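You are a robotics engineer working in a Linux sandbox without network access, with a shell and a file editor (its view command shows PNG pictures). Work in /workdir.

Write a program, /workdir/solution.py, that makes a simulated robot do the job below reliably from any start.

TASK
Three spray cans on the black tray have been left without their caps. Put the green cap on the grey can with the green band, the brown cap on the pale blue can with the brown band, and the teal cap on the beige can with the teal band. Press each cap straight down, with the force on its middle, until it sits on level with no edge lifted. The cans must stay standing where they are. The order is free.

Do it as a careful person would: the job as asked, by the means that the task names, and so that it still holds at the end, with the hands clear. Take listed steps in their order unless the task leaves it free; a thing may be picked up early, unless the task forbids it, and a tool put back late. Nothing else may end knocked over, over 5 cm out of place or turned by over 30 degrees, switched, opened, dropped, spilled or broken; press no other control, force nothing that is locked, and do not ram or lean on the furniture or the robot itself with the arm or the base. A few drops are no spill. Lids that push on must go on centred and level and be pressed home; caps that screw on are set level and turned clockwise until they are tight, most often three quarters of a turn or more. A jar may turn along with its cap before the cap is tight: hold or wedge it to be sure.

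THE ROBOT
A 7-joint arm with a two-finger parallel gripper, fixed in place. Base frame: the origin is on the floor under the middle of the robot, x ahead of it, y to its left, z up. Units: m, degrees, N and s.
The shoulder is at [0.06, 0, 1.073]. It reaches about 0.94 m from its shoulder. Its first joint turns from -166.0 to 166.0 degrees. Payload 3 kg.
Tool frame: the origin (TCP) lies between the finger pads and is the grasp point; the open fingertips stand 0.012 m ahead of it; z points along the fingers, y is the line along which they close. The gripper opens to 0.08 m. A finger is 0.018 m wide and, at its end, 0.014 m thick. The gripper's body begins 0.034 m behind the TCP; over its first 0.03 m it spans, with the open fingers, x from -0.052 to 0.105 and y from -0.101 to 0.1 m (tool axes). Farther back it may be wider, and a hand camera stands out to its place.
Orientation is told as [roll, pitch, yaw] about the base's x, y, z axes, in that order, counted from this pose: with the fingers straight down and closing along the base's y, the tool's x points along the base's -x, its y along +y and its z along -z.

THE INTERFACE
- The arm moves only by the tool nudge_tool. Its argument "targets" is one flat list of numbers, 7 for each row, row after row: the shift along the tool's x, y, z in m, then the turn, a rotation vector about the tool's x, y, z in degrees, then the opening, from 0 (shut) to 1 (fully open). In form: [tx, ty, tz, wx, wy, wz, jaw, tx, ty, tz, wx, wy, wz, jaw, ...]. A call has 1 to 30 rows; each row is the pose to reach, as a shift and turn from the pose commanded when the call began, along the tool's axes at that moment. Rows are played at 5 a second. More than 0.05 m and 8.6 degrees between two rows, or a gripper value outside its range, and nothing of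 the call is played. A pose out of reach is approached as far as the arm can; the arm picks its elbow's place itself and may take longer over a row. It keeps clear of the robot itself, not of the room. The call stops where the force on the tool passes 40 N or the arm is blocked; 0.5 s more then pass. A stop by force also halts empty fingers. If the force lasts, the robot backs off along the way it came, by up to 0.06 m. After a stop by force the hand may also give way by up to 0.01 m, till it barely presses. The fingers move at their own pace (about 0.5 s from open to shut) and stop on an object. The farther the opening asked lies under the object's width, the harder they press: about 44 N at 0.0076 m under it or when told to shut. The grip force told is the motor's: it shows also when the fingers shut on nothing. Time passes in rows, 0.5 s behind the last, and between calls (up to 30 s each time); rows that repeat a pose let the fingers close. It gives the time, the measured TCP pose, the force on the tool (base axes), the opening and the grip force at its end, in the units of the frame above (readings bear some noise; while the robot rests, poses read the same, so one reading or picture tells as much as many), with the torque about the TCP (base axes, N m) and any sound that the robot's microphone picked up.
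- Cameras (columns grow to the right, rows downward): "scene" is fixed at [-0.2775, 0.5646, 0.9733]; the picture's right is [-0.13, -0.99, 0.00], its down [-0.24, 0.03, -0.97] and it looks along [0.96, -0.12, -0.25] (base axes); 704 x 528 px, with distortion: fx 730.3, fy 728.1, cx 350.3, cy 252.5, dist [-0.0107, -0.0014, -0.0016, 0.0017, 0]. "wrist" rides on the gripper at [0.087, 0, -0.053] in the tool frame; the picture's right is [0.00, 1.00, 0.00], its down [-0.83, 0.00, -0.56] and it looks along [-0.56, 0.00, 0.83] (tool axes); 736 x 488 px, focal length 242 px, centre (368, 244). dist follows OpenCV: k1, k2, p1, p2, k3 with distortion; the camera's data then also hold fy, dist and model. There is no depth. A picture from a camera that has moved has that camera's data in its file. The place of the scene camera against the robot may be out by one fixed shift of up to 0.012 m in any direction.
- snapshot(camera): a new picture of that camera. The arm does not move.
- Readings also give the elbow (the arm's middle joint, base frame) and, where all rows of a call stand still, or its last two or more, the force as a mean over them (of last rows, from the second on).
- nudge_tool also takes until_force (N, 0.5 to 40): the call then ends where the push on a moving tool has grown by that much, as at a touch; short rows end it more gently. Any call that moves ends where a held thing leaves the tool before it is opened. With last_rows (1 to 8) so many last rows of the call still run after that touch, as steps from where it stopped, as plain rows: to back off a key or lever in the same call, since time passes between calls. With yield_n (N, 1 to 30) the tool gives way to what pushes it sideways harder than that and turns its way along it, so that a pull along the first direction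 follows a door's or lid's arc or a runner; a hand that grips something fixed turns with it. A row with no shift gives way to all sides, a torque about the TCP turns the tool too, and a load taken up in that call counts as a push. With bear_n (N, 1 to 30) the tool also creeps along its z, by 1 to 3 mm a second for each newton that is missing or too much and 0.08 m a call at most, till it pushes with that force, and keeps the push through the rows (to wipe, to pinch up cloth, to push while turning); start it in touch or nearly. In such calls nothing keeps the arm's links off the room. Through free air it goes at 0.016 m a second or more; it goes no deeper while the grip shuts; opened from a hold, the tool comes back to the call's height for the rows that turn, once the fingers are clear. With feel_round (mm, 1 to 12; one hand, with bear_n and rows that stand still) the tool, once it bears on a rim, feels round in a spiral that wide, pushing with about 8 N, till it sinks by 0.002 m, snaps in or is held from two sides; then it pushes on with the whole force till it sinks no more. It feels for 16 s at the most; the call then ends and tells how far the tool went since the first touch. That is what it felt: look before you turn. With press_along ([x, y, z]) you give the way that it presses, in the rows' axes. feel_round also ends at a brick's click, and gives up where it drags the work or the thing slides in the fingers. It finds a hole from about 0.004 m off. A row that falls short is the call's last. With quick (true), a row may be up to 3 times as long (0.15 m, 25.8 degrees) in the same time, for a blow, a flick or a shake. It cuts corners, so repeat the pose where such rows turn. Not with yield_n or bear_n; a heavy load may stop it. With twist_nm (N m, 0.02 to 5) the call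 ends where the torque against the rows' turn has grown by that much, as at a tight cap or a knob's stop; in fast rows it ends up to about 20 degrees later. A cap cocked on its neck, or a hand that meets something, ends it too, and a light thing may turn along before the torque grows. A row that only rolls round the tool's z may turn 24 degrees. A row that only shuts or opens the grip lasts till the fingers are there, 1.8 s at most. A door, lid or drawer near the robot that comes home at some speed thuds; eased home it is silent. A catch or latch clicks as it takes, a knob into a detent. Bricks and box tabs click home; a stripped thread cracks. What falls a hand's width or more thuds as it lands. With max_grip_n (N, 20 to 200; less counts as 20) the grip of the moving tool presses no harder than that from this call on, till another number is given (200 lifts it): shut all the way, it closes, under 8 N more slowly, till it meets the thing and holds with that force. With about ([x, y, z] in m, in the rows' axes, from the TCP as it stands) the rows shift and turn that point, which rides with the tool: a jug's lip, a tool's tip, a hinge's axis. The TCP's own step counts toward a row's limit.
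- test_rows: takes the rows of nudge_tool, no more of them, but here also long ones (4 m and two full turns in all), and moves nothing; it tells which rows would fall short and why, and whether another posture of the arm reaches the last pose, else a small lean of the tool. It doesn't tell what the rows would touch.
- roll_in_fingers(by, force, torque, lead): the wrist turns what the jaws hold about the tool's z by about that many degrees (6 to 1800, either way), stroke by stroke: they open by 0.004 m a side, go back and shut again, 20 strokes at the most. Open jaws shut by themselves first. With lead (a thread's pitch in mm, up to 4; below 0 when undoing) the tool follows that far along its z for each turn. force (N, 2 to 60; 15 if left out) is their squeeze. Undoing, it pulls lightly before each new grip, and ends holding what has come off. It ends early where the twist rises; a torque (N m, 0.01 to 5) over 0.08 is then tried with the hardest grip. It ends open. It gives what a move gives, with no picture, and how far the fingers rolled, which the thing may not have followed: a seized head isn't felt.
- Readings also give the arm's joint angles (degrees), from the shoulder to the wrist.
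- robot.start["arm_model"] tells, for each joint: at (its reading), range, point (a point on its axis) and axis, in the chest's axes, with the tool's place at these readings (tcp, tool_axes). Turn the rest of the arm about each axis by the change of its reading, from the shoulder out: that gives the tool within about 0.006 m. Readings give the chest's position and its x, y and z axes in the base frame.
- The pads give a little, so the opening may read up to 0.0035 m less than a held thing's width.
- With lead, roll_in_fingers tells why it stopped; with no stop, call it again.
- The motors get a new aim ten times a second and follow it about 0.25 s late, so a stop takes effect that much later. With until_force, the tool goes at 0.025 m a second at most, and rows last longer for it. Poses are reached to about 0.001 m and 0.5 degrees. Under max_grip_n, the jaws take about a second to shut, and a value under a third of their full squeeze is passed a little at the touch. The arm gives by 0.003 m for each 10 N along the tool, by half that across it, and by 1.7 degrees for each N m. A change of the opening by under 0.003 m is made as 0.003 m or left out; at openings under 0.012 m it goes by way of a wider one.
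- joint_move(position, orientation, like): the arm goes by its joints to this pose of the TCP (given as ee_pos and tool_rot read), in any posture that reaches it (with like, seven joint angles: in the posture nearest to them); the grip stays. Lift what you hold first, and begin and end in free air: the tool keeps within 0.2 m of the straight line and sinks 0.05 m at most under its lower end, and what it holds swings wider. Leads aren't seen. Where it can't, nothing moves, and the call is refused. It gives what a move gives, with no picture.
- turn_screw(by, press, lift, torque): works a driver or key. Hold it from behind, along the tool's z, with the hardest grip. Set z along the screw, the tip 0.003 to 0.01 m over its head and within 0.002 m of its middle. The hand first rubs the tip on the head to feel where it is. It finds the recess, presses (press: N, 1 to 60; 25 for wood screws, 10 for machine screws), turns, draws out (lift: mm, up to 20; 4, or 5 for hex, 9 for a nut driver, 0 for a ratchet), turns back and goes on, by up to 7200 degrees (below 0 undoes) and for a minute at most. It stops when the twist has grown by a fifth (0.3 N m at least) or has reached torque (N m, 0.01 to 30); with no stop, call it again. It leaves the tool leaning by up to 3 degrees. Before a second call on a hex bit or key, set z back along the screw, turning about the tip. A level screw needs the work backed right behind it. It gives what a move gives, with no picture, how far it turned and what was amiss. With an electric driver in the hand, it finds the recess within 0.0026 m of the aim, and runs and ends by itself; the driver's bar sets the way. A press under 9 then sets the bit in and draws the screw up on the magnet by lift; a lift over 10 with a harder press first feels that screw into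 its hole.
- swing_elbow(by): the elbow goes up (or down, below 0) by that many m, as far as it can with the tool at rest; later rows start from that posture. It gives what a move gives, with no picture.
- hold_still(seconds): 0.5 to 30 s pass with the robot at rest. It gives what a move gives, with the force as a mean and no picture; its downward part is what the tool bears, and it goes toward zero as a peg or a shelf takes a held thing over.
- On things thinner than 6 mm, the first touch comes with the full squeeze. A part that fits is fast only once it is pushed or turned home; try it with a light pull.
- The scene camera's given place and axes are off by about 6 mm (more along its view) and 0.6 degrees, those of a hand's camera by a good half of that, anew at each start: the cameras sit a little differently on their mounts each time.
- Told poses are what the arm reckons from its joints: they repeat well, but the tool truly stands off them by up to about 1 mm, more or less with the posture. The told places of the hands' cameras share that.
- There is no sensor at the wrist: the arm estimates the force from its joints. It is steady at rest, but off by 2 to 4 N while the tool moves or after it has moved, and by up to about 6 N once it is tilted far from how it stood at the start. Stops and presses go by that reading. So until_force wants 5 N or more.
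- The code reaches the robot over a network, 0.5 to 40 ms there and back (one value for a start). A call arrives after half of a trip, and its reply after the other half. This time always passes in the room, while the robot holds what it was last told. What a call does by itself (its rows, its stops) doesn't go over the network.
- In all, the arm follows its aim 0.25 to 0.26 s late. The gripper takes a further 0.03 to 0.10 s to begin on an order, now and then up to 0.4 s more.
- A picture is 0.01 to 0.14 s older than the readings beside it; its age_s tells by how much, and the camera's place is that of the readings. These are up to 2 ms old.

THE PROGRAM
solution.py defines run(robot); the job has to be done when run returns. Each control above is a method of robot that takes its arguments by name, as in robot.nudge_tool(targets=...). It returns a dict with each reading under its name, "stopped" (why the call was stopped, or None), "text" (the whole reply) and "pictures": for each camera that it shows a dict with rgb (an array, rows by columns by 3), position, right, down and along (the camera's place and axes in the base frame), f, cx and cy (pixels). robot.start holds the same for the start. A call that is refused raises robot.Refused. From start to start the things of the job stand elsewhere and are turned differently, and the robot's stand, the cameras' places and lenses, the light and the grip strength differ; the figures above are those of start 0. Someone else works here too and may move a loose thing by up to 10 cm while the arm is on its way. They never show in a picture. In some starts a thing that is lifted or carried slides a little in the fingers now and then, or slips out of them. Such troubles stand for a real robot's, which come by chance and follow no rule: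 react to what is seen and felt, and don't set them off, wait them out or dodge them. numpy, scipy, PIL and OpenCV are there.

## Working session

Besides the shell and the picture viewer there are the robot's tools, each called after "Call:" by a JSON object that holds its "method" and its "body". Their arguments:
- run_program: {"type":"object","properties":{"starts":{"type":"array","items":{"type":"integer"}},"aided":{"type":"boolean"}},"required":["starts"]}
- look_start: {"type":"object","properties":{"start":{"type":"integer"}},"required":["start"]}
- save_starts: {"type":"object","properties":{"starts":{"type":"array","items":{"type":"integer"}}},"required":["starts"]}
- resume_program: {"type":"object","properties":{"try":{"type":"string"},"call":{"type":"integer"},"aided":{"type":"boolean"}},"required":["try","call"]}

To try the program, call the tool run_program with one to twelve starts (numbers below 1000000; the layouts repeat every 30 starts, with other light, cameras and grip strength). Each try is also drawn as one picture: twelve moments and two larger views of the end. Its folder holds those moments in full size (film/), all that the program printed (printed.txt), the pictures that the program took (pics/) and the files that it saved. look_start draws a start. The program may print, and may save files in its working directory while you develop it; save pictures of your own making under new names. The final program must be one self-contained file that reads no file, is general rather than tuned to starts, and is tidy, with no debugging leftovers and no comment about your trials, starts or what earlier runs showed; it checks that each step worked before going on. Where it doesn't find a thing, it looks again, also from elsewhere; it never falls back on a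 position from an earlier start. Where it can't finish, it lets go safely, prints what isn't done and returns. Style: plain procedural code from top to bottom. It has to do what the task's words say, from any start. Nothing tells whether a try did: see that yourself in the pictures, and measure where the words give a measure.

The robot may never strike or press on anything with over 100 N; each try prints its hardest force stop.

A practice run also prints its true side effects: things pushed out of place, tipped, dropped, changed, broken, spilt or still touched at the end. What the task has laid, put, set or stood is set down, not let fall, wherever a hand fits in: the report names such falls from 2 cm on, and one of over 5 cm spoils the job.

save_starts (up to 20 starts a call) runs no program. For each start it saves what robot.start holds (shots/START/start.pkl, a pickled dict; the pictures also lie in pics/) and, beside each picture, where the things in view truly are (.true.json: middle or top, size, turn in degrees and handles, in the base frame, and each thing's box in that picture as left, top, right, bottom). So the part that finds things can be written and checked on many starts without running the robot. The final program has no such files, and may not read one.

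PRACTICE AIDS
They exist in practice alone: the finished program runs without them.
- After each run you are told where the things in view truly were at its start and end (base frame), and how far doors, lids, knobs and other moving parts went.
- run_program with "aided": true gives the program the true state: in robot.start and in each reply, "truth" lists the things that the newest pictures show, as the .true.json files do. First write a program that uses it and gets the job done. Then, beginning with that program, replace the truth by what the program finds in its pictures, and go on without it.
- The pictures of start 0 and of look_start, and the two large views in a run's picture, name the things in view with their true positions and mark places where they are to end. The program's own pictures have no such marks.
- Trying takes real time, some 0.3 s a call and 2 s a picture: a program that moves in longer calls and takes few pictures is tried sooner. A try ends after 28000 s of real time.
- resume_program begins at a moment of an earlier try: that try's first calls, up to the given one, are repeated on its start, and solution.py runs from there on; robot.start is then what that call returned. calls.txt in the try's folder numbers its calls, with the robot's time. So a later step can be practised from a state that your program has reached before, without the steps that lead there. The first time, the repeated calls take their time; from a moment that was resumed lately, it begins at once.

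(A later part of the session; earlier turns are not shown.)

Call:
{"method": "run_program", "body": {"starts": [14], "aided": true}}

```text
start 14: the program ran to its end; ended at 18 s after 19 calls; force stops 0; side effects: none; picture: runs/003_start14/film.png
truly, at the start (base frame, m): foot spray can middle [0.314, 0.643, 0.649], turned 65.0 degrees; sheen spray can middle [0.516, 0.495, 0.644], turned -61.0 degrees; dry shampoo can middle [0.383, 0.565, 0.643], turned -35.0 degrees; sheen spray can button middle [0.516, 0.495, 0.73], slid to -0.0 (shut 0.0, open 0.003); dry shampoo can button middle [0.383, 0.565, 0.727], slid to -0.0 (shut 0.0, open 0.003); foot spray can button middle [0.314, 0.643, 0.74], slid to -0.0 (shut 0.0, open 0.003); dry shampoo can cap middle [0.463, 0.576, 0.588], turned 45.0 degrees; sheen spray can cap middle [0.59, 0.568, 0.592], turned 45.0 degrees; foam cleanser bottle pump middle [0.552, 0.686, 0.731], slid to -0.0 (shut 0.0, open 0.014); foot spray can cap middle [0.523, 0.622, 0.592], turned 45.0 degrees; toothbrush middle [0.318, 0.691, 0.664], turned 12.0 degrees; body oil spray spray button middle [0.617, 0.686, 0.764], slid to -0.0 (shut 0.0, open 0.005); sun lotion bottle flip lid middle [0.514, 0.729, 0.747], turned to -0.0 degrees (shut 0.0, open 150.0); leave-in spray spray button middle [0.664, 0.659, 0.759], slid to -0.0 (shut 0.0, open 0.005); toothbrush middle [0.287, 0.705, 0.664], turned -60.0 degrees; toothbrush middle [0.339, 0.716, 0.664], turned 85.0 degrees
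truly, at the end (base frame, m): foot spray can middle [0.314, 0.643, 0.649], turned 65.0 degrees; sheen spray can middle [0.516, 0.495, 0.644], turned -61.0 degrees; dry shampoo can middle [0.383, 0.565, 0.643], turned -35.0 degrees; dry shampoo can button middle [0.383, 0.565, 0.727], slid to -0.0 (shut 0.0, open 0.003); sheen spray can button middle [0.516, 0.495, 0.73], slid to -0.0 (shut 0.0, open 0.003); foot spray can button middle [0.314, 0.643, 0.74], slid to -0.0 (shut 0.0, open 0.003); foam cleanser bottle pump middle [0.552, 0.686, 0.731], slid to -0.0 (shut 0.0, open 0.014); sun lotion bottle flip lid middle [0.514, 0.729, 0.747], turned to -0.0 degrees (shut 0.0, open 150.0); body oil spray spray button middle [0.617, 0.686, 0.764], slid to -0.0 (shut 0.0, open 0.005); setting spray can cap middle [0.47, 0.761, 0.719], turned 5.0 degrees; dry shampoo can cap middle [0.463, 0.576, 0.588], turned 45.0 degrees; leave-in spray spray button middle [0.664, 0.659, 0.759], slid to -0.0 (shut 0.0, open 0.005); foot spray can cap middle [0.523, 0.622, 0.592], turned 45.0 degrees; toothbrush middle [0.318, 0.691, 0.664], turned 12.0 degrees; toothbrush middle [0.339, 0.716, 0.664], turned 85.0 degrees; sun lotion bottle middle [0.514, 0.729, 0.654], turned -5.0 degrees
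truly, parts that move: sheen spray can button slides from 0 (shut) to 3 (open) mm: -0 at the start, -0 to -0 on the way, -0 at the end; dry shampoo can button slides from 0 (shut) to 3 (open) mm: -0 at the start, -0 to -0 on the way, -0 at the end; foot spray can button slides from 0 (shut) to 3 (open) mm: -0 at the start, -0 to -0 on the way, -0 at the end; foam cleanser bottle pump slides from 0 (shut) to 14 (open) mm: -0 at the start, -0 to -0 on the way, -0 at the end; body oil spray spray button slides from 0 (shut) to 5 (open) mm: -0 at the start, -0 to -0 on the way, -0 at the end; sun lotion bottle flip lid turns from 0 (shut) to 150 (open) degrees: -0 at the start, -0 to -0 on the way, -0 at the end; leave-in spray spray button slides from 0 (shut) to 5 (open) mm: -0 at the start, -0 to -0 on the way, -0 at the end; face mist bottle spray button slides from 0 (shut) to 5 (open) mm: -0 at the start, -0 to -0 on the way, -0 at the end
[0.3988 0.3167 0.98  ] [0.3981, 0.3164, 0.9803] [0.0, 0.0, 0.0] [41.2, -7.1, 1.9, 141.4, 0.3, 45.7, 42.9] None [] 1.4
[0.4821 0.5889 0.95  ] [0.4777, 0.5745, 0.9506] [-0.3, 23.9, 42.5] [50.0, 65.9, 9.0, 29.5, -3.5, 108.3, 12.4] None [] 3.8
[0.4821 0.5889 0.85  ] [0.4781, 0.5775, 0.9169] [-0.5, 24.1, 43.3] [50.8, 70.5, 8.2, 25.9, -3.6, 107.6, 11.4] None [] 4.7
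[0.5175 0.6242 0.83  ] [0.5173, 0.6242, 0.8306] [-0.1, -0.1, 44.7] [51.6, 59.2, 3.7, 61.8, -3.8, 59.0, 10.7] None [] 6.5
[0.4326 0.7091 0.85  ] [0.4858, 0.6545, 0.8377] [-0.1, 7.1, 45.1] [55.3, 78.5, 5.2, 24.0, -3.8, 84.6, 12.1] None [] 7.7
[0.6023 0.5394 0.85  ] [0.5006, 0.6373, 0.8391] [0.0, 8.8, 45.2] [53.7, 77.7, 5.0, 24.9, -3.4, 86.1, 10.4] None [] 8.7
[0.574  0.6808 0.84  ] [0.5005, 0.6371, 0.8394] [0.0, 8.7, 45.2] [53.8, 79.6, 5.0, 21.4, -3.4, 87.7, 10.3] None [] 9.4
[0.5175 0.5535 0.83  ] [0.5173, 0.5527, 0.8306] [-0.2, 10.1, -15.1] [51.6, 49.6, -4.1, 78.5, 14.4, 57.4, 55.5] None [] 11.9
[0.4468 0.6242 0.83  ] [0.4463, 0.6248, 0.8294] [0.0, 10.1, 104.8] [53.2, 55.7, 10.2, 67.8, -17.2, 65.3, -37.0] None [] 15.8
[0.4538 0.5606 0.83  ] [0.4545, 0.5597, 0.8304] [0.1, 10.0, 45.1] [50.9, 46.5, 4.5, 83.4, -1.8, 60.1, 10.2] None [] 18.2
time_s: 18.2
ee_pos: [0.4545, 0.5597, 0.8304]
tool_rot: [0.1, 10.0, 45.1]
force: [1.0, 0.7, -0.6]
torque: [-0.03, 0.11, 0.03]
gripper_width: 0.0801
grasp_force: 0.1
joint angles: [50.9, 46.5, 4.5, 83.4, -1.8, 60.1, 10.2]
elbow: [0.235, 0.2261, 1.231]
joints allow a turn about the tool's z of: [120.0, -240.0]
chest position: [-0.0001, -0.0, 1.0732]
chest axes: [[1.0, 0.0, 0.0], [0.0, 1.0, 0.0], [0.0, 0.0, 1.0]]
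dict_keys(['stopped', 'text', 'time_s', 'ee_pos', 'tool_rot', 'force', 'torque', 'gripper_width', 'grasp_force', 'joint angles', 'elbow', "joints allow a turn about the tool's z of", 'chest position', 'chest axes', 'truth', 'pictures'])
```

```bash
cd /workdir; ls runs/003_start14 runs/003_start14/pics; cat runs/003_start14/calls.txt | cut -c1-150 | head -8; python3 - <<'E'
import cv2,glob,numpy as np
fs=sorted(glob.glob('runs/003_start14/pics/*wrist.png'))
ims=[cv2.imread(f) for f in fs]
ims=[ims[i] for i in (1,3,4,7,8,9)]
cv2.imwrite('/tmp/a.png',np.vstack([np.hstack(ims[i:i+2]) for i in (0,2,4)]))
E
```

```text
runs/003_start14:
calls.txt
film
film.png
log.pkl
pics
printed.txt
solution.py

runs/003_start14/pics:
000_scene.json
000_scene.png
000_wrist.json
000_wrist.png
003_wrist.json
003_wrist.png
005_wrist.json
005_wrist.png
008_wrist.json
008_wrist.png
010_wrist.json
010_wrist.png
012_wrist.json
012_wrist.png
014_wrist.json
014_wrist.png
017_wrist.json
017_wrist.png
019_wrist.json
019_wrist.png
022_wrist.json
022_wrist.png
1 1.4 s nudge_tool
2 3.8 s nudge_tool
3 3.8 s snapshot
4 4.7 s nudge_tool
5 4.7 s snapshot
6 6.5 s nudge_tool
7 6.5 s snapshot
8 7.7 s nudge_tool
```

View /tmp/a.png

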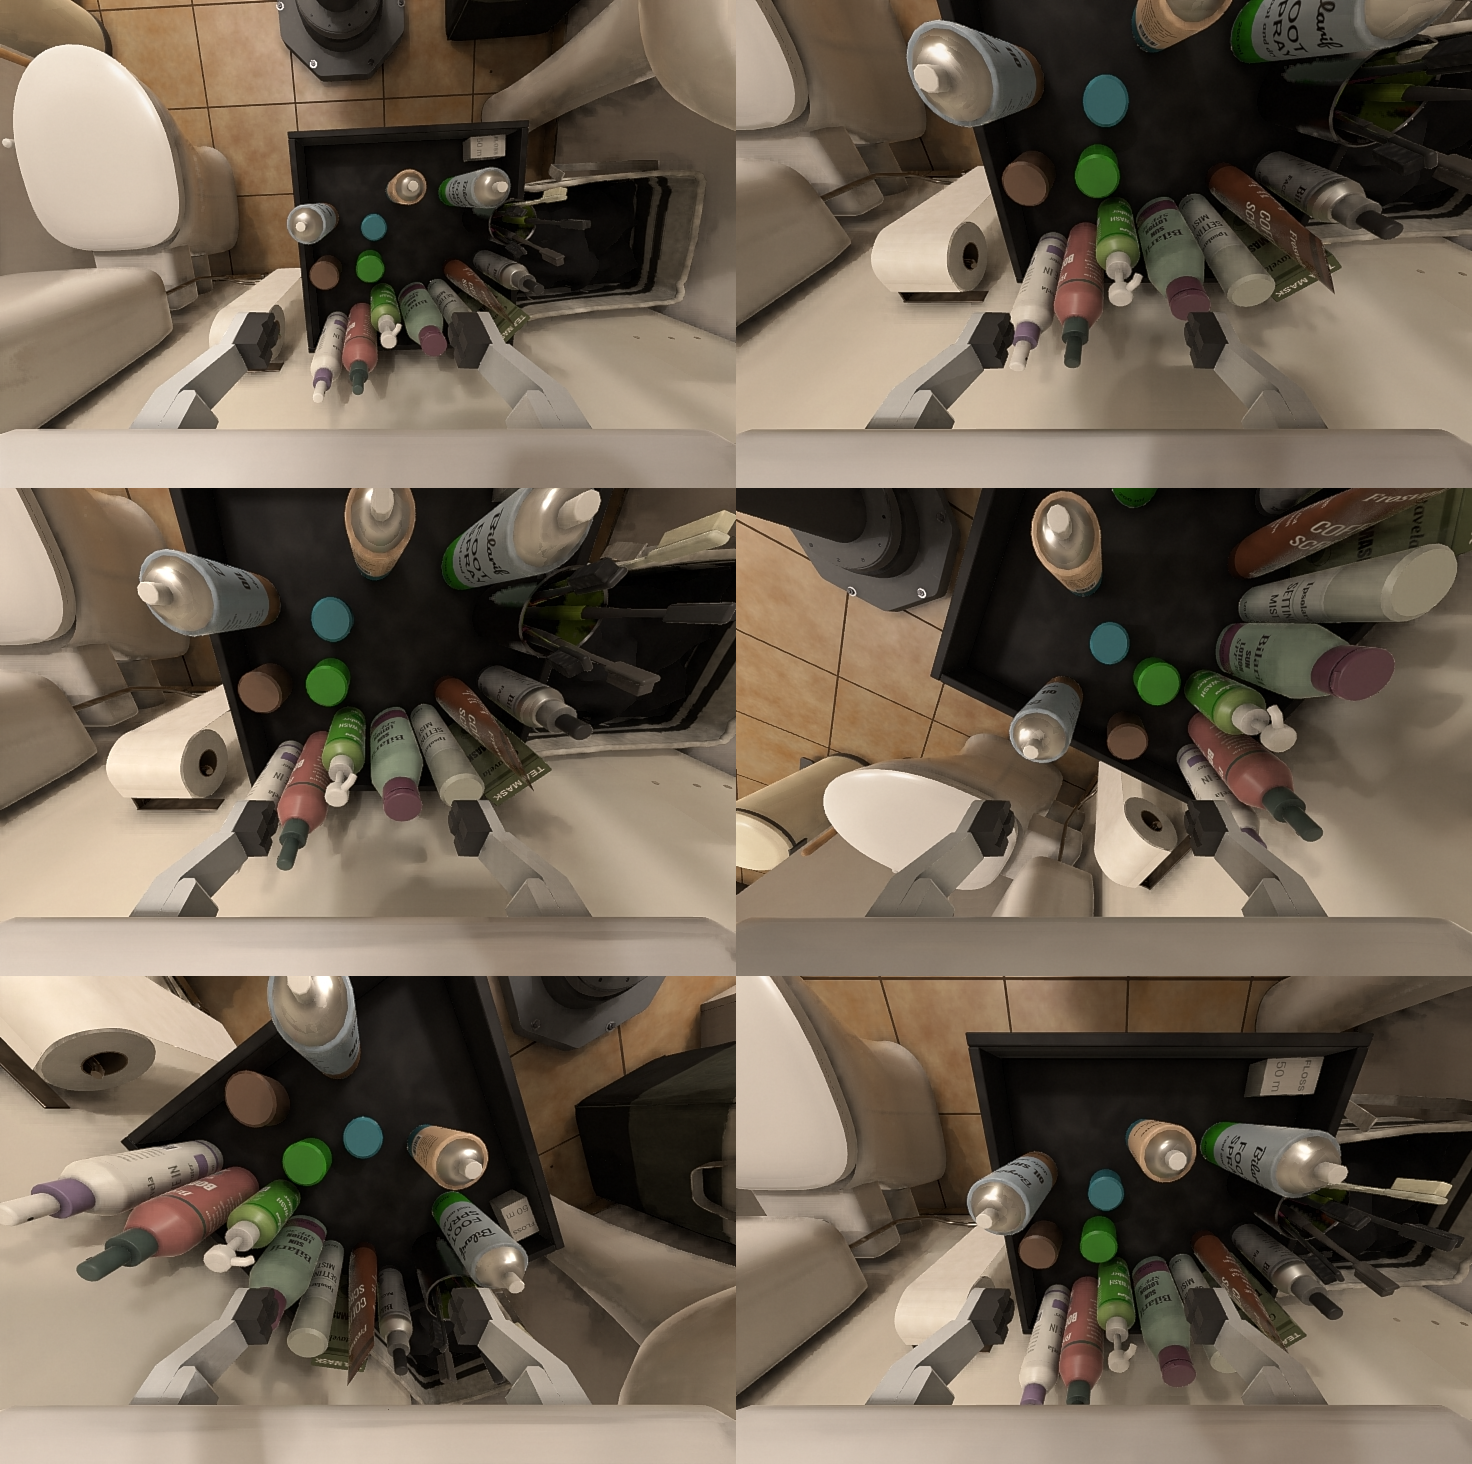

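```bash
cd /workdir; cat > dev/u.py <<'E'
import numpy as np, cv2, pickle, json
from scipy.spatial.transform import Rotation as Rot
R0=np.diag([-1.,1,-1])
def toolR(r): return Rot.from_euler('xyz',r['tool_rot'],degrees=True).as_matrix()@R0
def proj(p,X):
    X=np.asarray(X,float); d=X-np.asarray(p['position'])
    x=d@np.asarray(p['right']); y=d@np.asarray(p['down']); z=d@np.asarray(p['along'])
    x=x/z;y=y/z
    if 'dist' in p:
        k1,k2,p1,p2,k3=p['dist']; r2=x*x+y*y; s=1+k1*r2+k2*r2*r2+k3*r2**3
        x,y=x*s+2*p1*x*y+p2*(r2+2*x*x), y*s+p1*(r2+2*y*y)+2*p2*x*y
    return np.stack([p['f']*x+p['cx'],p.get('fy',p['f'])*y+p['cy']],-1)
def start(s): return pickle.load(open(f'/workdir/shots/{s}/start.pkl','rb'))
E
python3 - <<'E'
import sys; sys.path.insert(0,'dev')
from u import *
for s in range(30):
    d=start(s); R=toolR(d); c=R.T@(d['pictures']['scene']['position']-np.array(d['ee_pos']))
    print(s,np.round(c,2),end=' | ')
def rect(s,axis,off):
    d=start(s); R=toolR(d); p=d['pictures']['scene']
    a,z=np.meshgrid(np.arange(-.15,.15,.0005),np.arange(-.26,.04,.0005))
    P=np.stack([a,0*a+off,z] if axis=='x' else [0*a+off,a,z],-1)@R.T+d['ee_pos']
    uv=proj(p,P).astype(np.float32)
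    im=cv2.remap(p['rgb'][:,:,::-1],uv[...,0],uv[...,1],cv2.INTER_CUBIC)
    im=np.clip((im/255.)**.7*255,0,255).astype(np.uint8)
    for k in range(-14,15,2):
        x=int((k/100+.15)/.0005); im[:,x]=im[:,x]*.6+np.array([0,100,100])*(1 if k else 0); cv2.putText(im,str(k),(x,595),0,.4,(0,255,255))
    for k in range(-26,4,2):
        y=int((k/100+.26)/.0005); im[y]=im[y]*.6+np.array([0,100,100])*(1 if k else 0); cv2.putText(im,str(k),(0,y),0,.4,(0,255,255))
    cv2.putText(im,f'{s} {axis}',(50,30),0,1,(0,0,255),2)
    return im
ims=[rect(28,'x',0),rect(2,'x',0),rect(26,'x',0),rect(0,'y',0.02),rect(22,'y',.02),rect(21,'y',-.04)]
cv2.imwrite('/tmp/a.png',np.vstack([np.hstack(ims[:3]),np.hstack(ims[3:])]))
E
```

```text
0 [ 0.9   0.31 -0.1 ] | 1 [-0.71 -0.19 -0.48] | 2 [-0.33 -1.27 -0.21] | 3 [-0.17 -0.37 -0.2 ] | 4 [-0.76 -0.51 -0.21] | 5 [-0.83 -0.55 -0.1 ] | 6 [-0.79 -0.48 -0.13] | 7 [-0.33 -1.62 -1.06] | 8 [ 0.07 -0.66 -0.34] | 9 [ 0.68  0.26 -0.12] | 10 [-0.75 -0.81 -0.45] | 11 [-0.47 -0.1  -0.32] | 12 [-0.5  -0.01 -0.36] | 13 [-0.38 -0.32 -0.04] | 14 [ 0.4   0.39 -0.51] | 15 [ 0.3  -0.77 -0.48] | 16 [-0.83 -0.19 -0.25] | 17 [-0.75 -0.35 -0.14] | 18 [ 0.73  0.34 -0.15] | 19 [-0.83 -0.46 -0.14] | 20 [-0.59 -0.07 -0.14] | 21 [-0.36 -0.32 -0.02] | 22 [ 0.64  0.1  -0.29] | 23 [ 0.22 -0.73  0.03] | 24 [-0.21 -0.62 -0.  ] | 25 [-0.51 -0.59 -0.3 ] | 26 [ 0.24 -0.41 -0.05] | 27 [-0.44 -0.44 -0.46] | 28 [-0.06 -0.96 -0.24] | 29 [ 0.71  0.08 -0.09] | 
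```

View /tmp/a.png

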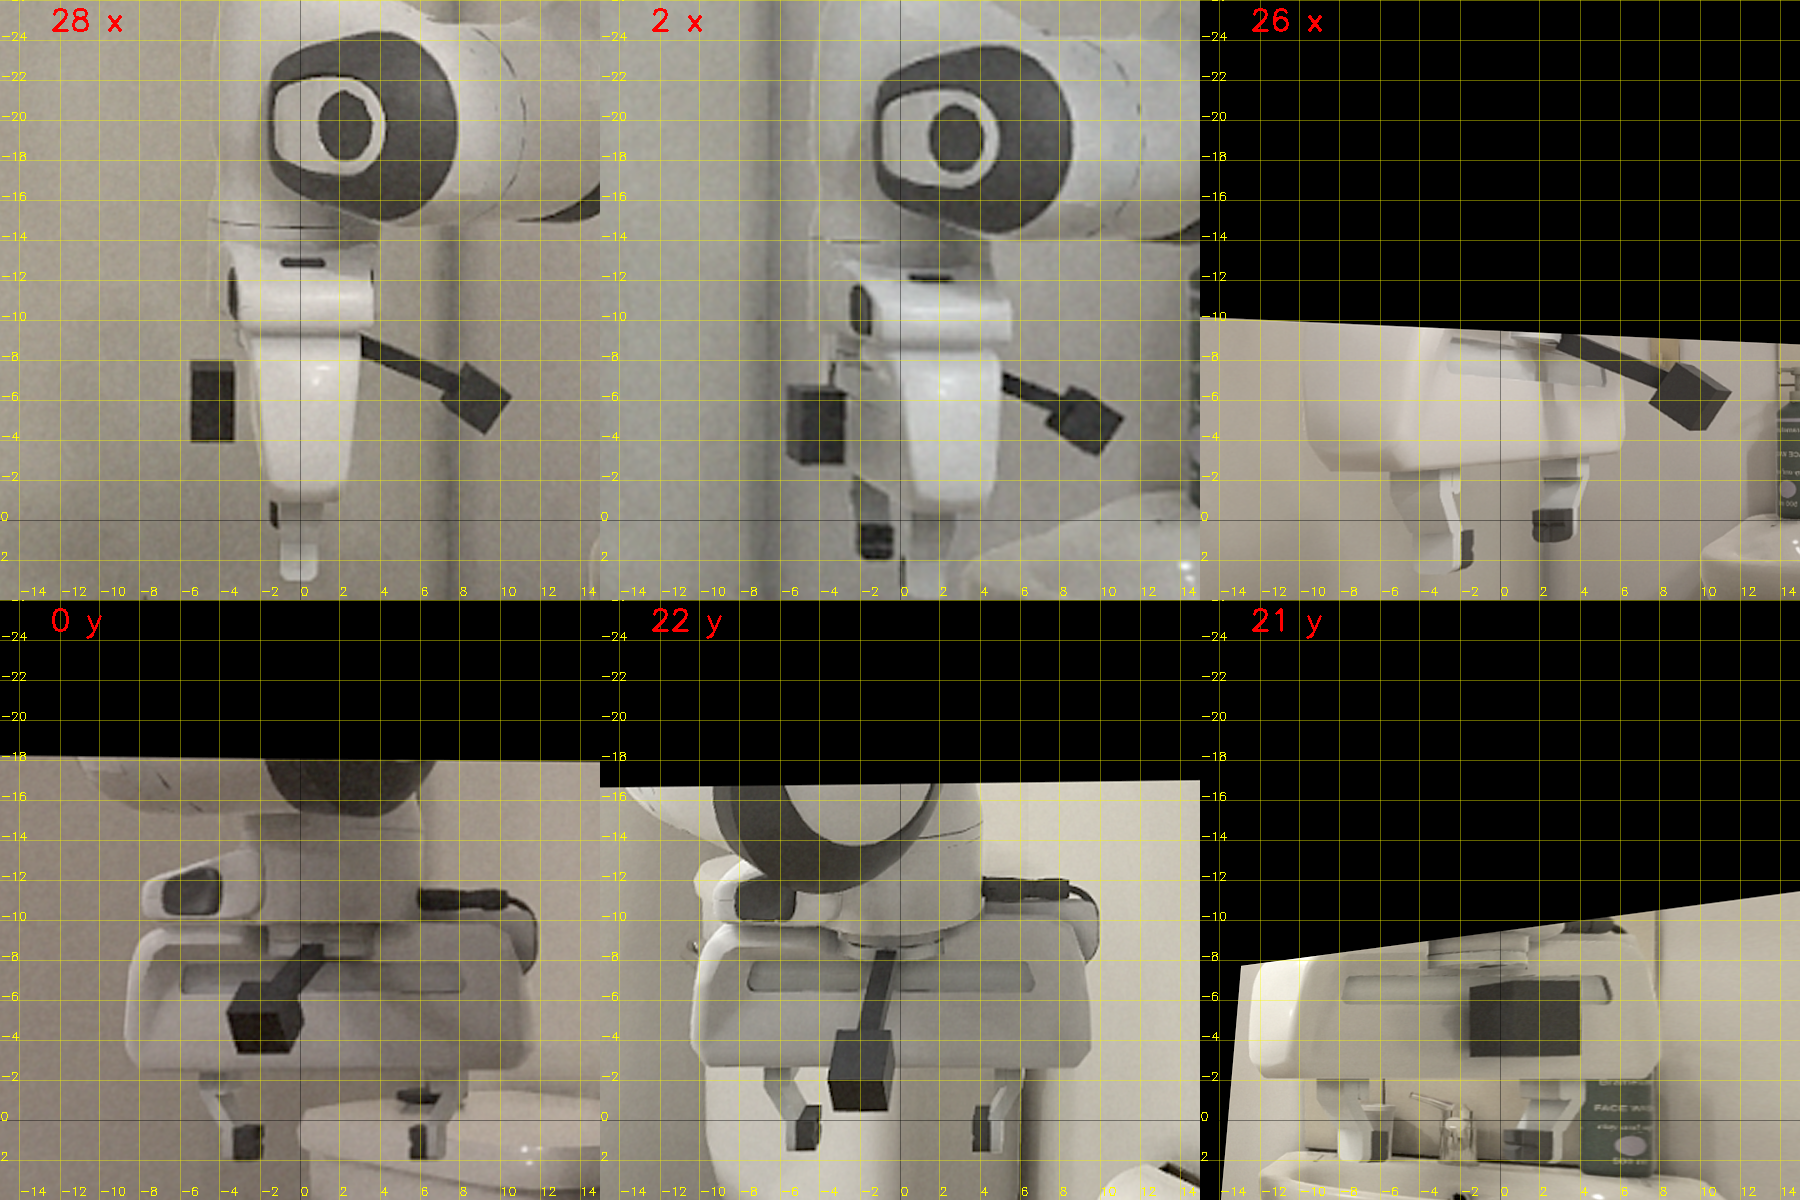

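```bash
cd /workdir; python3 - <<'E'
import sys; sys.path.insert(0,'dev')
from u import *
for s in range(0,30,3):
    d=start(s); R=toolR(d); w=d['pictures']['wrist']
    print(s,np.round(R.T@(w['position']-np.array(d['ee_pos'])),4),np.round(R.T@w['along'],3),w['f'],w['cx'],w['cy'],w.get('dist'))
E
cat > solution.py <<'E'
import numpy as np, pickle, time
from scipy.spatial.transform import Rotation as Rot
R0=np.diag([-1.,1,-1])
def ori(yaw,pitch): return Rot.from_euler('ZY',[yaw,pitch],degrees=True).as_matrix()@R0
def run(robot):
    st=[robot.start]; log=[]; cur=[robot.start['tool_rot'][2],0.]
    def pose():
        r=st[0]; return np.array(r['ee_pos']), Rot.from_euler('xyz',r['tool_rot'],degrees=True).as_matrix()@R0
    def go(p,yaw,pitch,jaw=1):
        p0,Ra=pose()
        n=int(max(np.linalg.norm(p-p0)/.04,np.hypot(yaw-cur[0],pitch-cur[1])/7.5))+1
        way=[(p0+(p-p0)*k/n,ori(cur[0]+(yaw-cur[0])*k/n,cur[1]+(pitch-cur[1])*k/n)) for k in range(1,n+1)]
        way.append(way[-1])
        for i in range(0,len(way),18):
            p0,Ra=pose(); rows=[]
            for q,R in way[i:i+18]: rows+=[*(Ra.T@(q-p0)),*Rot.from_matrix(Ra.T@R).as_rotvec(degrees=True),jaw]
            r=robot.nudge_tool(targets=[float(x) for x in rows]); st[0]=r
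        cur[:]=yaw,pitch
        e=np.linalg.norm(p-r['ee_pos'])
        if e>.003 or r['stopped']: print('short',np.round(p,3),yaw,pitch,round(e,3),r['stopped'])
        return r
    T={t['name']:t for t in robot.start['truth']}
    c=np.mean([T[n]['centre'] for n in('foot spray can','sheen spray can','dry shampoo can')],0)
    a=45 if c[1]>.35 else 0
    u=np.array([np.cos(np.radians(a)),np.sin(np.radians(a)),0]); v=np.array([-u[1],u[0],0])
    c=c+.055*u-.035*v
    a=np.degrees(np.arctan2(c[1],c[0]-.06))
    u=np.array([np.cos(np.radians(a)),np.sin(np.radians(a)),0]); v=np.array([-u[1],u[0],0])
    p0,R=pose(); go(np.array([p0[0],p0[1],1.0]),*cur)
    for az in (45,15):
        go(np.array([.06+.45*np.cos(np.radians(az)),.45*np.sin(np.radians(az)),1.0]),az,0)
        log.append(robot.snapshot(camera='wrist'))
    for du,dv,z,yaw,pitch in [(-.06,0,.85,0,5),(.03,-.08,.84,0,0),(.02,.0,.84,90,10),(.06,.08,.84,150,15),(.06,0,.84,180,20),(.04,-.12,.84,180,20),(-.07,-.04,.84,180,20),(-.07,.1,.84,180,20)]:
        p=c+du*u+dv*v; p[2]=z
        r=go(p,a+yaw,pitch)
        log.append(robot.snapshot(camera='wrist'))
    pickle.dump(log,open('log.pkl','wb'))
E
```

```text
0 [ 0.0863  0.0006 -0.0535] [-0.563  0.     0.826] 241.7 368.0 244.0 None
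3 [ 0.0859 -0.0003 -0.0533] [-0.563  0.001  0.826] 241.7 368.0 244.0 None
6 [ 0.0865 -0.0005 -0.0536] [-0.562  0.     0.827] 241.7 368.0 244.0 None
9 [ 0.0874  0.     -0.0536] [-0.562 -0.001  0.827] 241.7 368.0 244.0 None
12 [ 0.087   0.0003 -0.0533] [-0.561 -0.     0.828] 241.7 368.0 244.0 None
15 [ 0.086   0.     -0.0532] [-0.561 -0.001  0.828] 241.7 368.0 244.0 None
18 [ 0.0863 -0.0003 -0.0534] [-0.562  0.001  0.827] 241.7 368.0 244.0 None
21 [ 0.0865  0.0006 -0.0534] [-0.562 -0.     0.827] 241.7 368.0 244.0 None
24 [ 0.0868  0.0005 -0.0536] [-0.562 -0.001  0.827] 241.7 368.0 244.0 None
27 [ 0.0859  0.0001 -0.0534] [-0.562 -0.     0.827] 241.7 368.0 244.0 None
```

Call:
{"method": "run_program", "body": {"starts": [29], "aided": true}}

```text
start 29: the program ran to its end; ended at 22 s after 21 calls; force stops 0; side effects: none; picture: runs/004_start29/film.png
truly, at the start (base frame, m): foot spray can middle [0.376, 0.689, 0.649], turned 13.0 degrees; sheen spray can middle [0.449, 0.527, 0.644], turned 145.0 degrees; dry shampoo can middle [0.341, 0.612, 0.643], turned -20.0 degrees; sheen spray can button middle [0.449, 0.527, 0.73], slid to -0.0 (shut 0.0, open 0.003); dry shampoo can button middle [0.341, 0.612, 0.727], slid to -0.0 (shut 0.0, open 0.003); foot spray can button middle [0.376, 0.689, 0.74], slid to -0.0 (shut 0.0, open 0.003)
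truly, at the end (base frame, m): foot spray can middle [0.376, 0.689, 0.649], turned 13.0 degrees; sheen spray can middle [0.449, 0.527, 0.644], turned 145.0 degrees; dry shampoo can middle [0.341, 0.612, 0.643], turned -20.0 degrees; dry shampoo can button middle [0.341, 0.612, 0.727], slid to -0.0 (shut 0.0, open 0.003); foot spray can button middle [0.376, 0.689, 0.74], slid to -0.0 (shut 0.0, open 0.003); sheen spray can button middle [0.449, 0.527, 0.73], slid to -0.0 (shut 0.0, open 0.003); toothbrush middle [0.318, 0.762, 0.664], turned 12.0 degrees; toothbrush middle [0.287, 0.775, 0.664], turned -60.0 degrees; toothbrush middle [0.339, 0.787, 0.664], turned 85.0 degrees; toothbrush middle [0.291, 0.807, 0.664], turned -131.0 degrees; toothbrush middle [0.322, 0.815, 0.664], turned 157.0 degrees; face mist bottle spray button middle [0.366, 0.853, 0.724], slid to -0.0 (shut 0.0, open 0.005); sun lotion bottle flip lid middle [0.514, 0.8, 0.747], turned to -0.0 degrees (shut 0.0, open 150.0); dry shampoo can cap middle [0.463, 0.647, 0.588], turned 45.0 degrees; setting spray can cap middle [0.47, 0.832, 0.719], turned 5.0 degrees; foam cleanser bottle pump middle [0.552, 0.756, 0.731], slid to -0.0 (shut 0.0, open 0.014)
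truly, parts that move: sheen spray can button slides from 0 (shut) to 3 (open) mm: -0 at the start, -0 to -0 on the way, -0 at the end; dry shampoo can button slides from 0 (shut) to 3 (open) mm: -0 at the start, -0 to -0 on the way, -0 at the end; foot spray can button slides from 0 (shut) to 3 (open) mm: -0 at the start, -0 to -0 on the way, -0 at the end; foam cleanser bottle pump slides from 0 (shut) to 14 (open) mm: -0 at the start, -0 to -0 on the way, -0 at the end; sun lotion bottle flip lid turns from 0 (shut) to 150 (open) degrees: -0 at the start, -0 to -0 on the way, -0 at the end; body oil spray spray button slides from 0 (shut) to 5 (open) mm: -0 at the start, -0 to -0 on the way, -0 at the end; leave-in spray spray button slides from 0 (shut) to 5 (open) mm: -0 at the start, -0 to -0 on the way, -0 at the end; face mist bottle spray button slides from 0 (shut) to 5 (open) mm: -0 at the start, -0 to -0 on the way, -0 at the end
```

```bash
cd /workdir; cat >> dev/u.py <<'E'
def truth(log):
    T={}
    for r in log:
        for t in r.get('truth',[]): T.setdefault(t['name'],t)
    return T
def sheet(ims,n,path='/tmp/a.png',s=1):
    ims=[cv2.resize(i,None,fx=s,fy=s,interpolation=cv2.INTER_AREA if s<1 else cv2.INTER_CUBIC) for i in ims]
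    ims+=[ims[0]*0]*(-len(ims)%n)
    cv2.imwrite(path,np.vstack([np.hstack(ims[i:i+n]) for i in range(0,len(ims),n)])[:,:,::-1])
E
python3 - <<'E'
import sys; sys.path.insert(0,'dev')
from u import *
log=pickle.load(open('runs/004_start29/log.pkl','rb'))
for n,t in truth(log).items(): print(n,t['centre'],t.get('size'),t.get('foot_top_z'))
for r in log:
    w=r['pictures']['wrist']; R=toolR(r)
    print(np.round(R.T@(w['position']-np.array(r['ee_pos'])),4),r['joint angles'],r['force'])
sheet([r['pictures']['wrist']['rgb'] for r in log[:1]+log[2:]],3,s=.85)
E
```

```text
foot spray can [0.376, 0.689, 0.649] [0.052, 0.052, 0.167] [0.566, 0.733]
sheen spray can [0.449, 0.527, 0.644] [0.055, 0.055, 0.157] [0.566, 0.723]
dry shampoo can [0.341, 0.612, 0.643] [0.046, 0.046, 0.154] [0.566, 0.72]
sheen spray can button [0.449, 0.527, 0.73] None None
dry shampoo can button [0.341, 0.612, 0.727] None None
foot spray can button [0.376, 0.689, 0.74] None None
foam cleanser bottle pump [0.552, 0.756, 0.731] None None
sun lotion bottle flip lid [0.514, 0.8, 0.747] None None
dry shampoo can cap [0.463, 0.647, 0.588] [0.046, 0.046, 0.045] [0.566, 0.611]
toothbrush [0.318, 0.762, 0.664] [0.011, 0.016, 0.186] [0.571, 0.758]
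body oil spray spray button [0.617, 0.757, 0.764] None None
setting spray can cap [0.47, 0.832, 0.719] [0.04, 0.04, 0.045] [0.696, 0.741]
foot spray can cap [0.523, 0.693, 0.592] [0.052, 0.052, 0.052] [0.566, 0.618]
leave-in spray spray button [0.664, 0.73, 0.759] None None
sheen spray can cap [0.59, 0.639, 0.592] [0.055, 0.055, 0.052] [0.566, 0.618]
body oil spray [0.617, 0.757, 0.658] [0.054, 0.054, 0.185] [0.566, 0.751]
foam cleanser bottle [0.555, 0.757, 0.634] [0.049, 0.049, 0.137] [0.566, 0.703]
leave-in spray [0.664, 0.73, 0.656] [0.047, 0.047, 0.18] [0.566, 0.746]
sun lotion bottle [0.514, 0.8, 0.654] [0.062, 0.041, 0.177] [0.566, 0.743]
face mist bottle spray button [0.366, 0.853, 0.724] None None
coffee scrub tube [0.419, 0.821, 0.663] [0.057, 0.041, 0.195] [0.566, 0.761]Traceback (most recent call last):
  File "<stdin>", line 6, in <module>
  File "/workdir/dev/u.py", line 4, in toolR
    def toolR(r): return Rot.from_euler('xyz',r['tool_rot'],degrees=True).as_matrix()@R0
                                              ~^^^^^^^^^^^^
KeyError: 'tool_rot'
```

View /tmp/a.png

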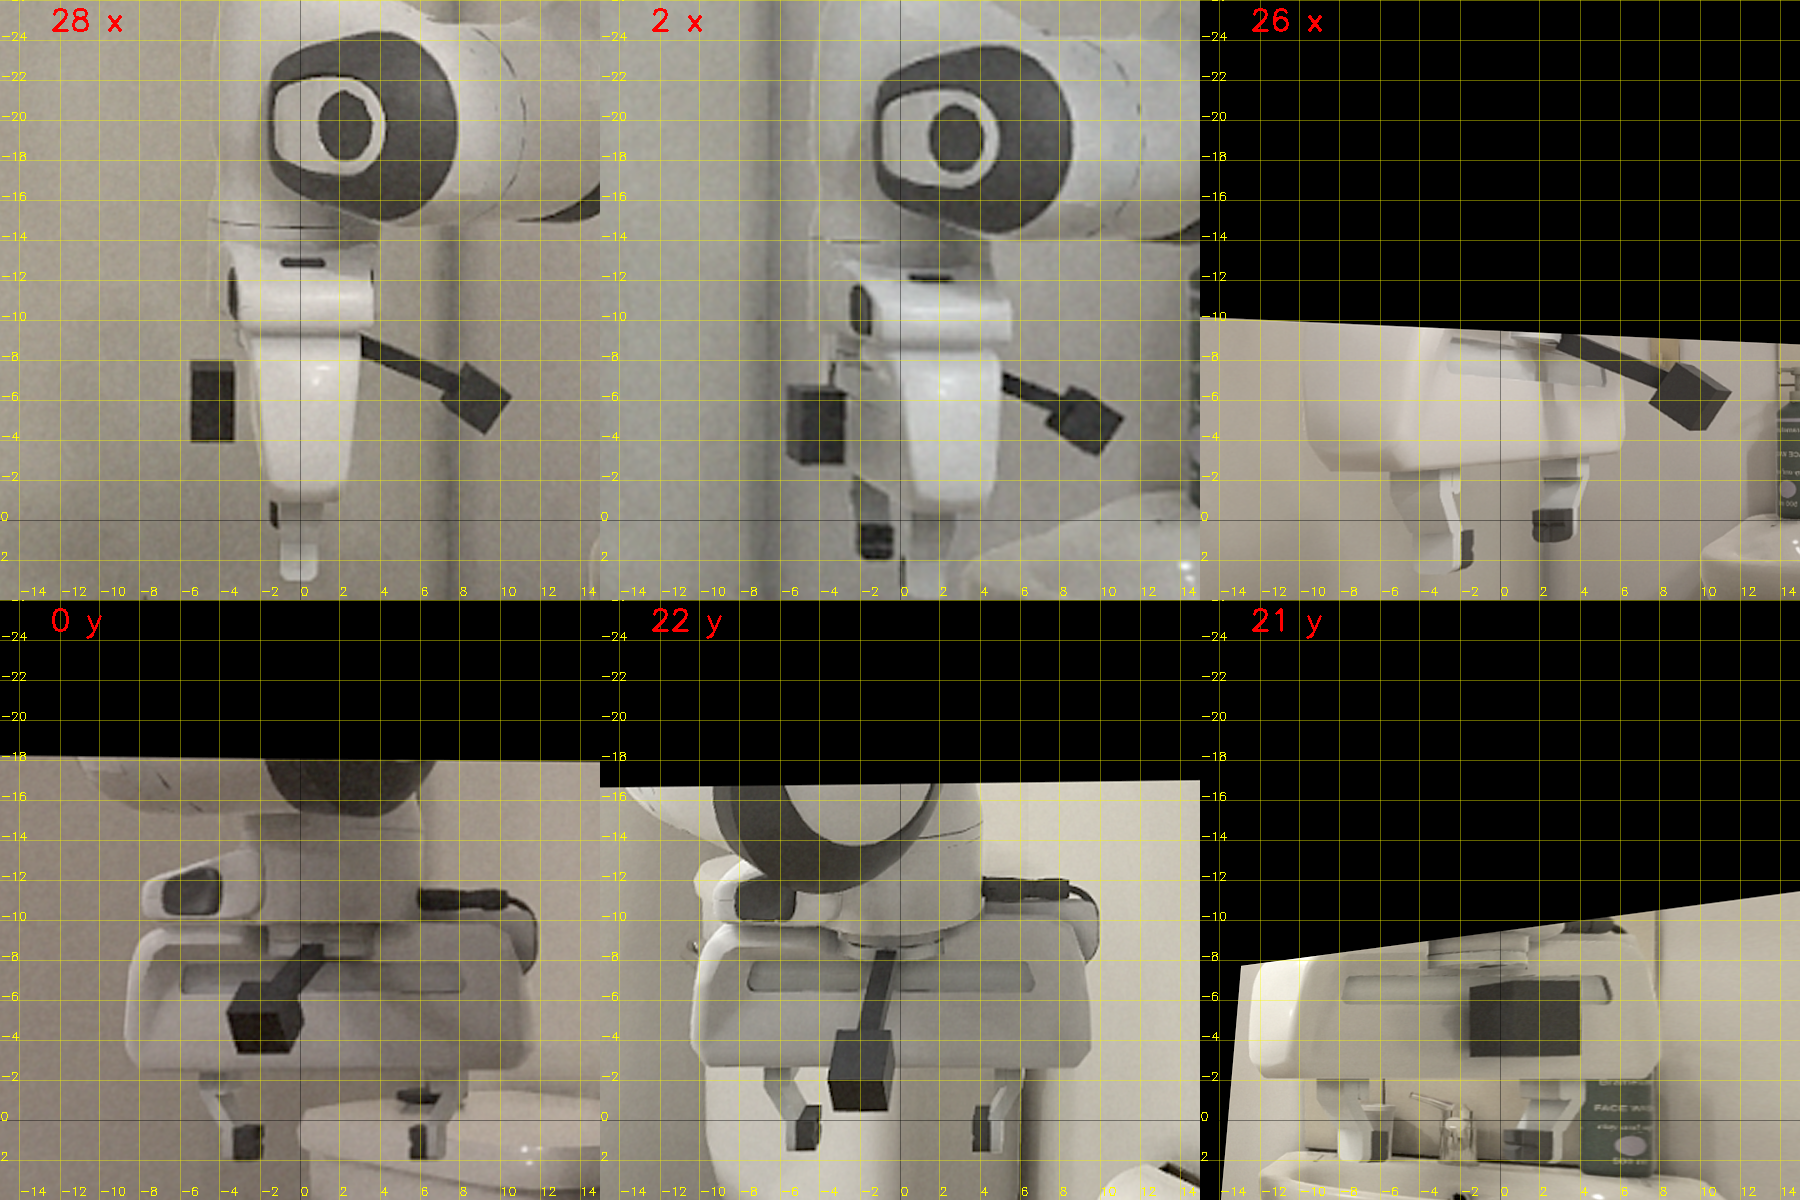

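```bash
cd /workdir; python3 - <<'E'
import sys; sys.path.insert(0,'dev')
from u import *
log=pickle.load(open('runs/004_start29/log.pkl','rb'))
print(log[0].keys())
sheet([r['pictures']['wrist']['rgb'] for r in log[:1]+log[2:]],3,s=.8)
E
```

```text
dict_keys(['stopped', 'text', 'taken', 'truth', 'pictures'])
```

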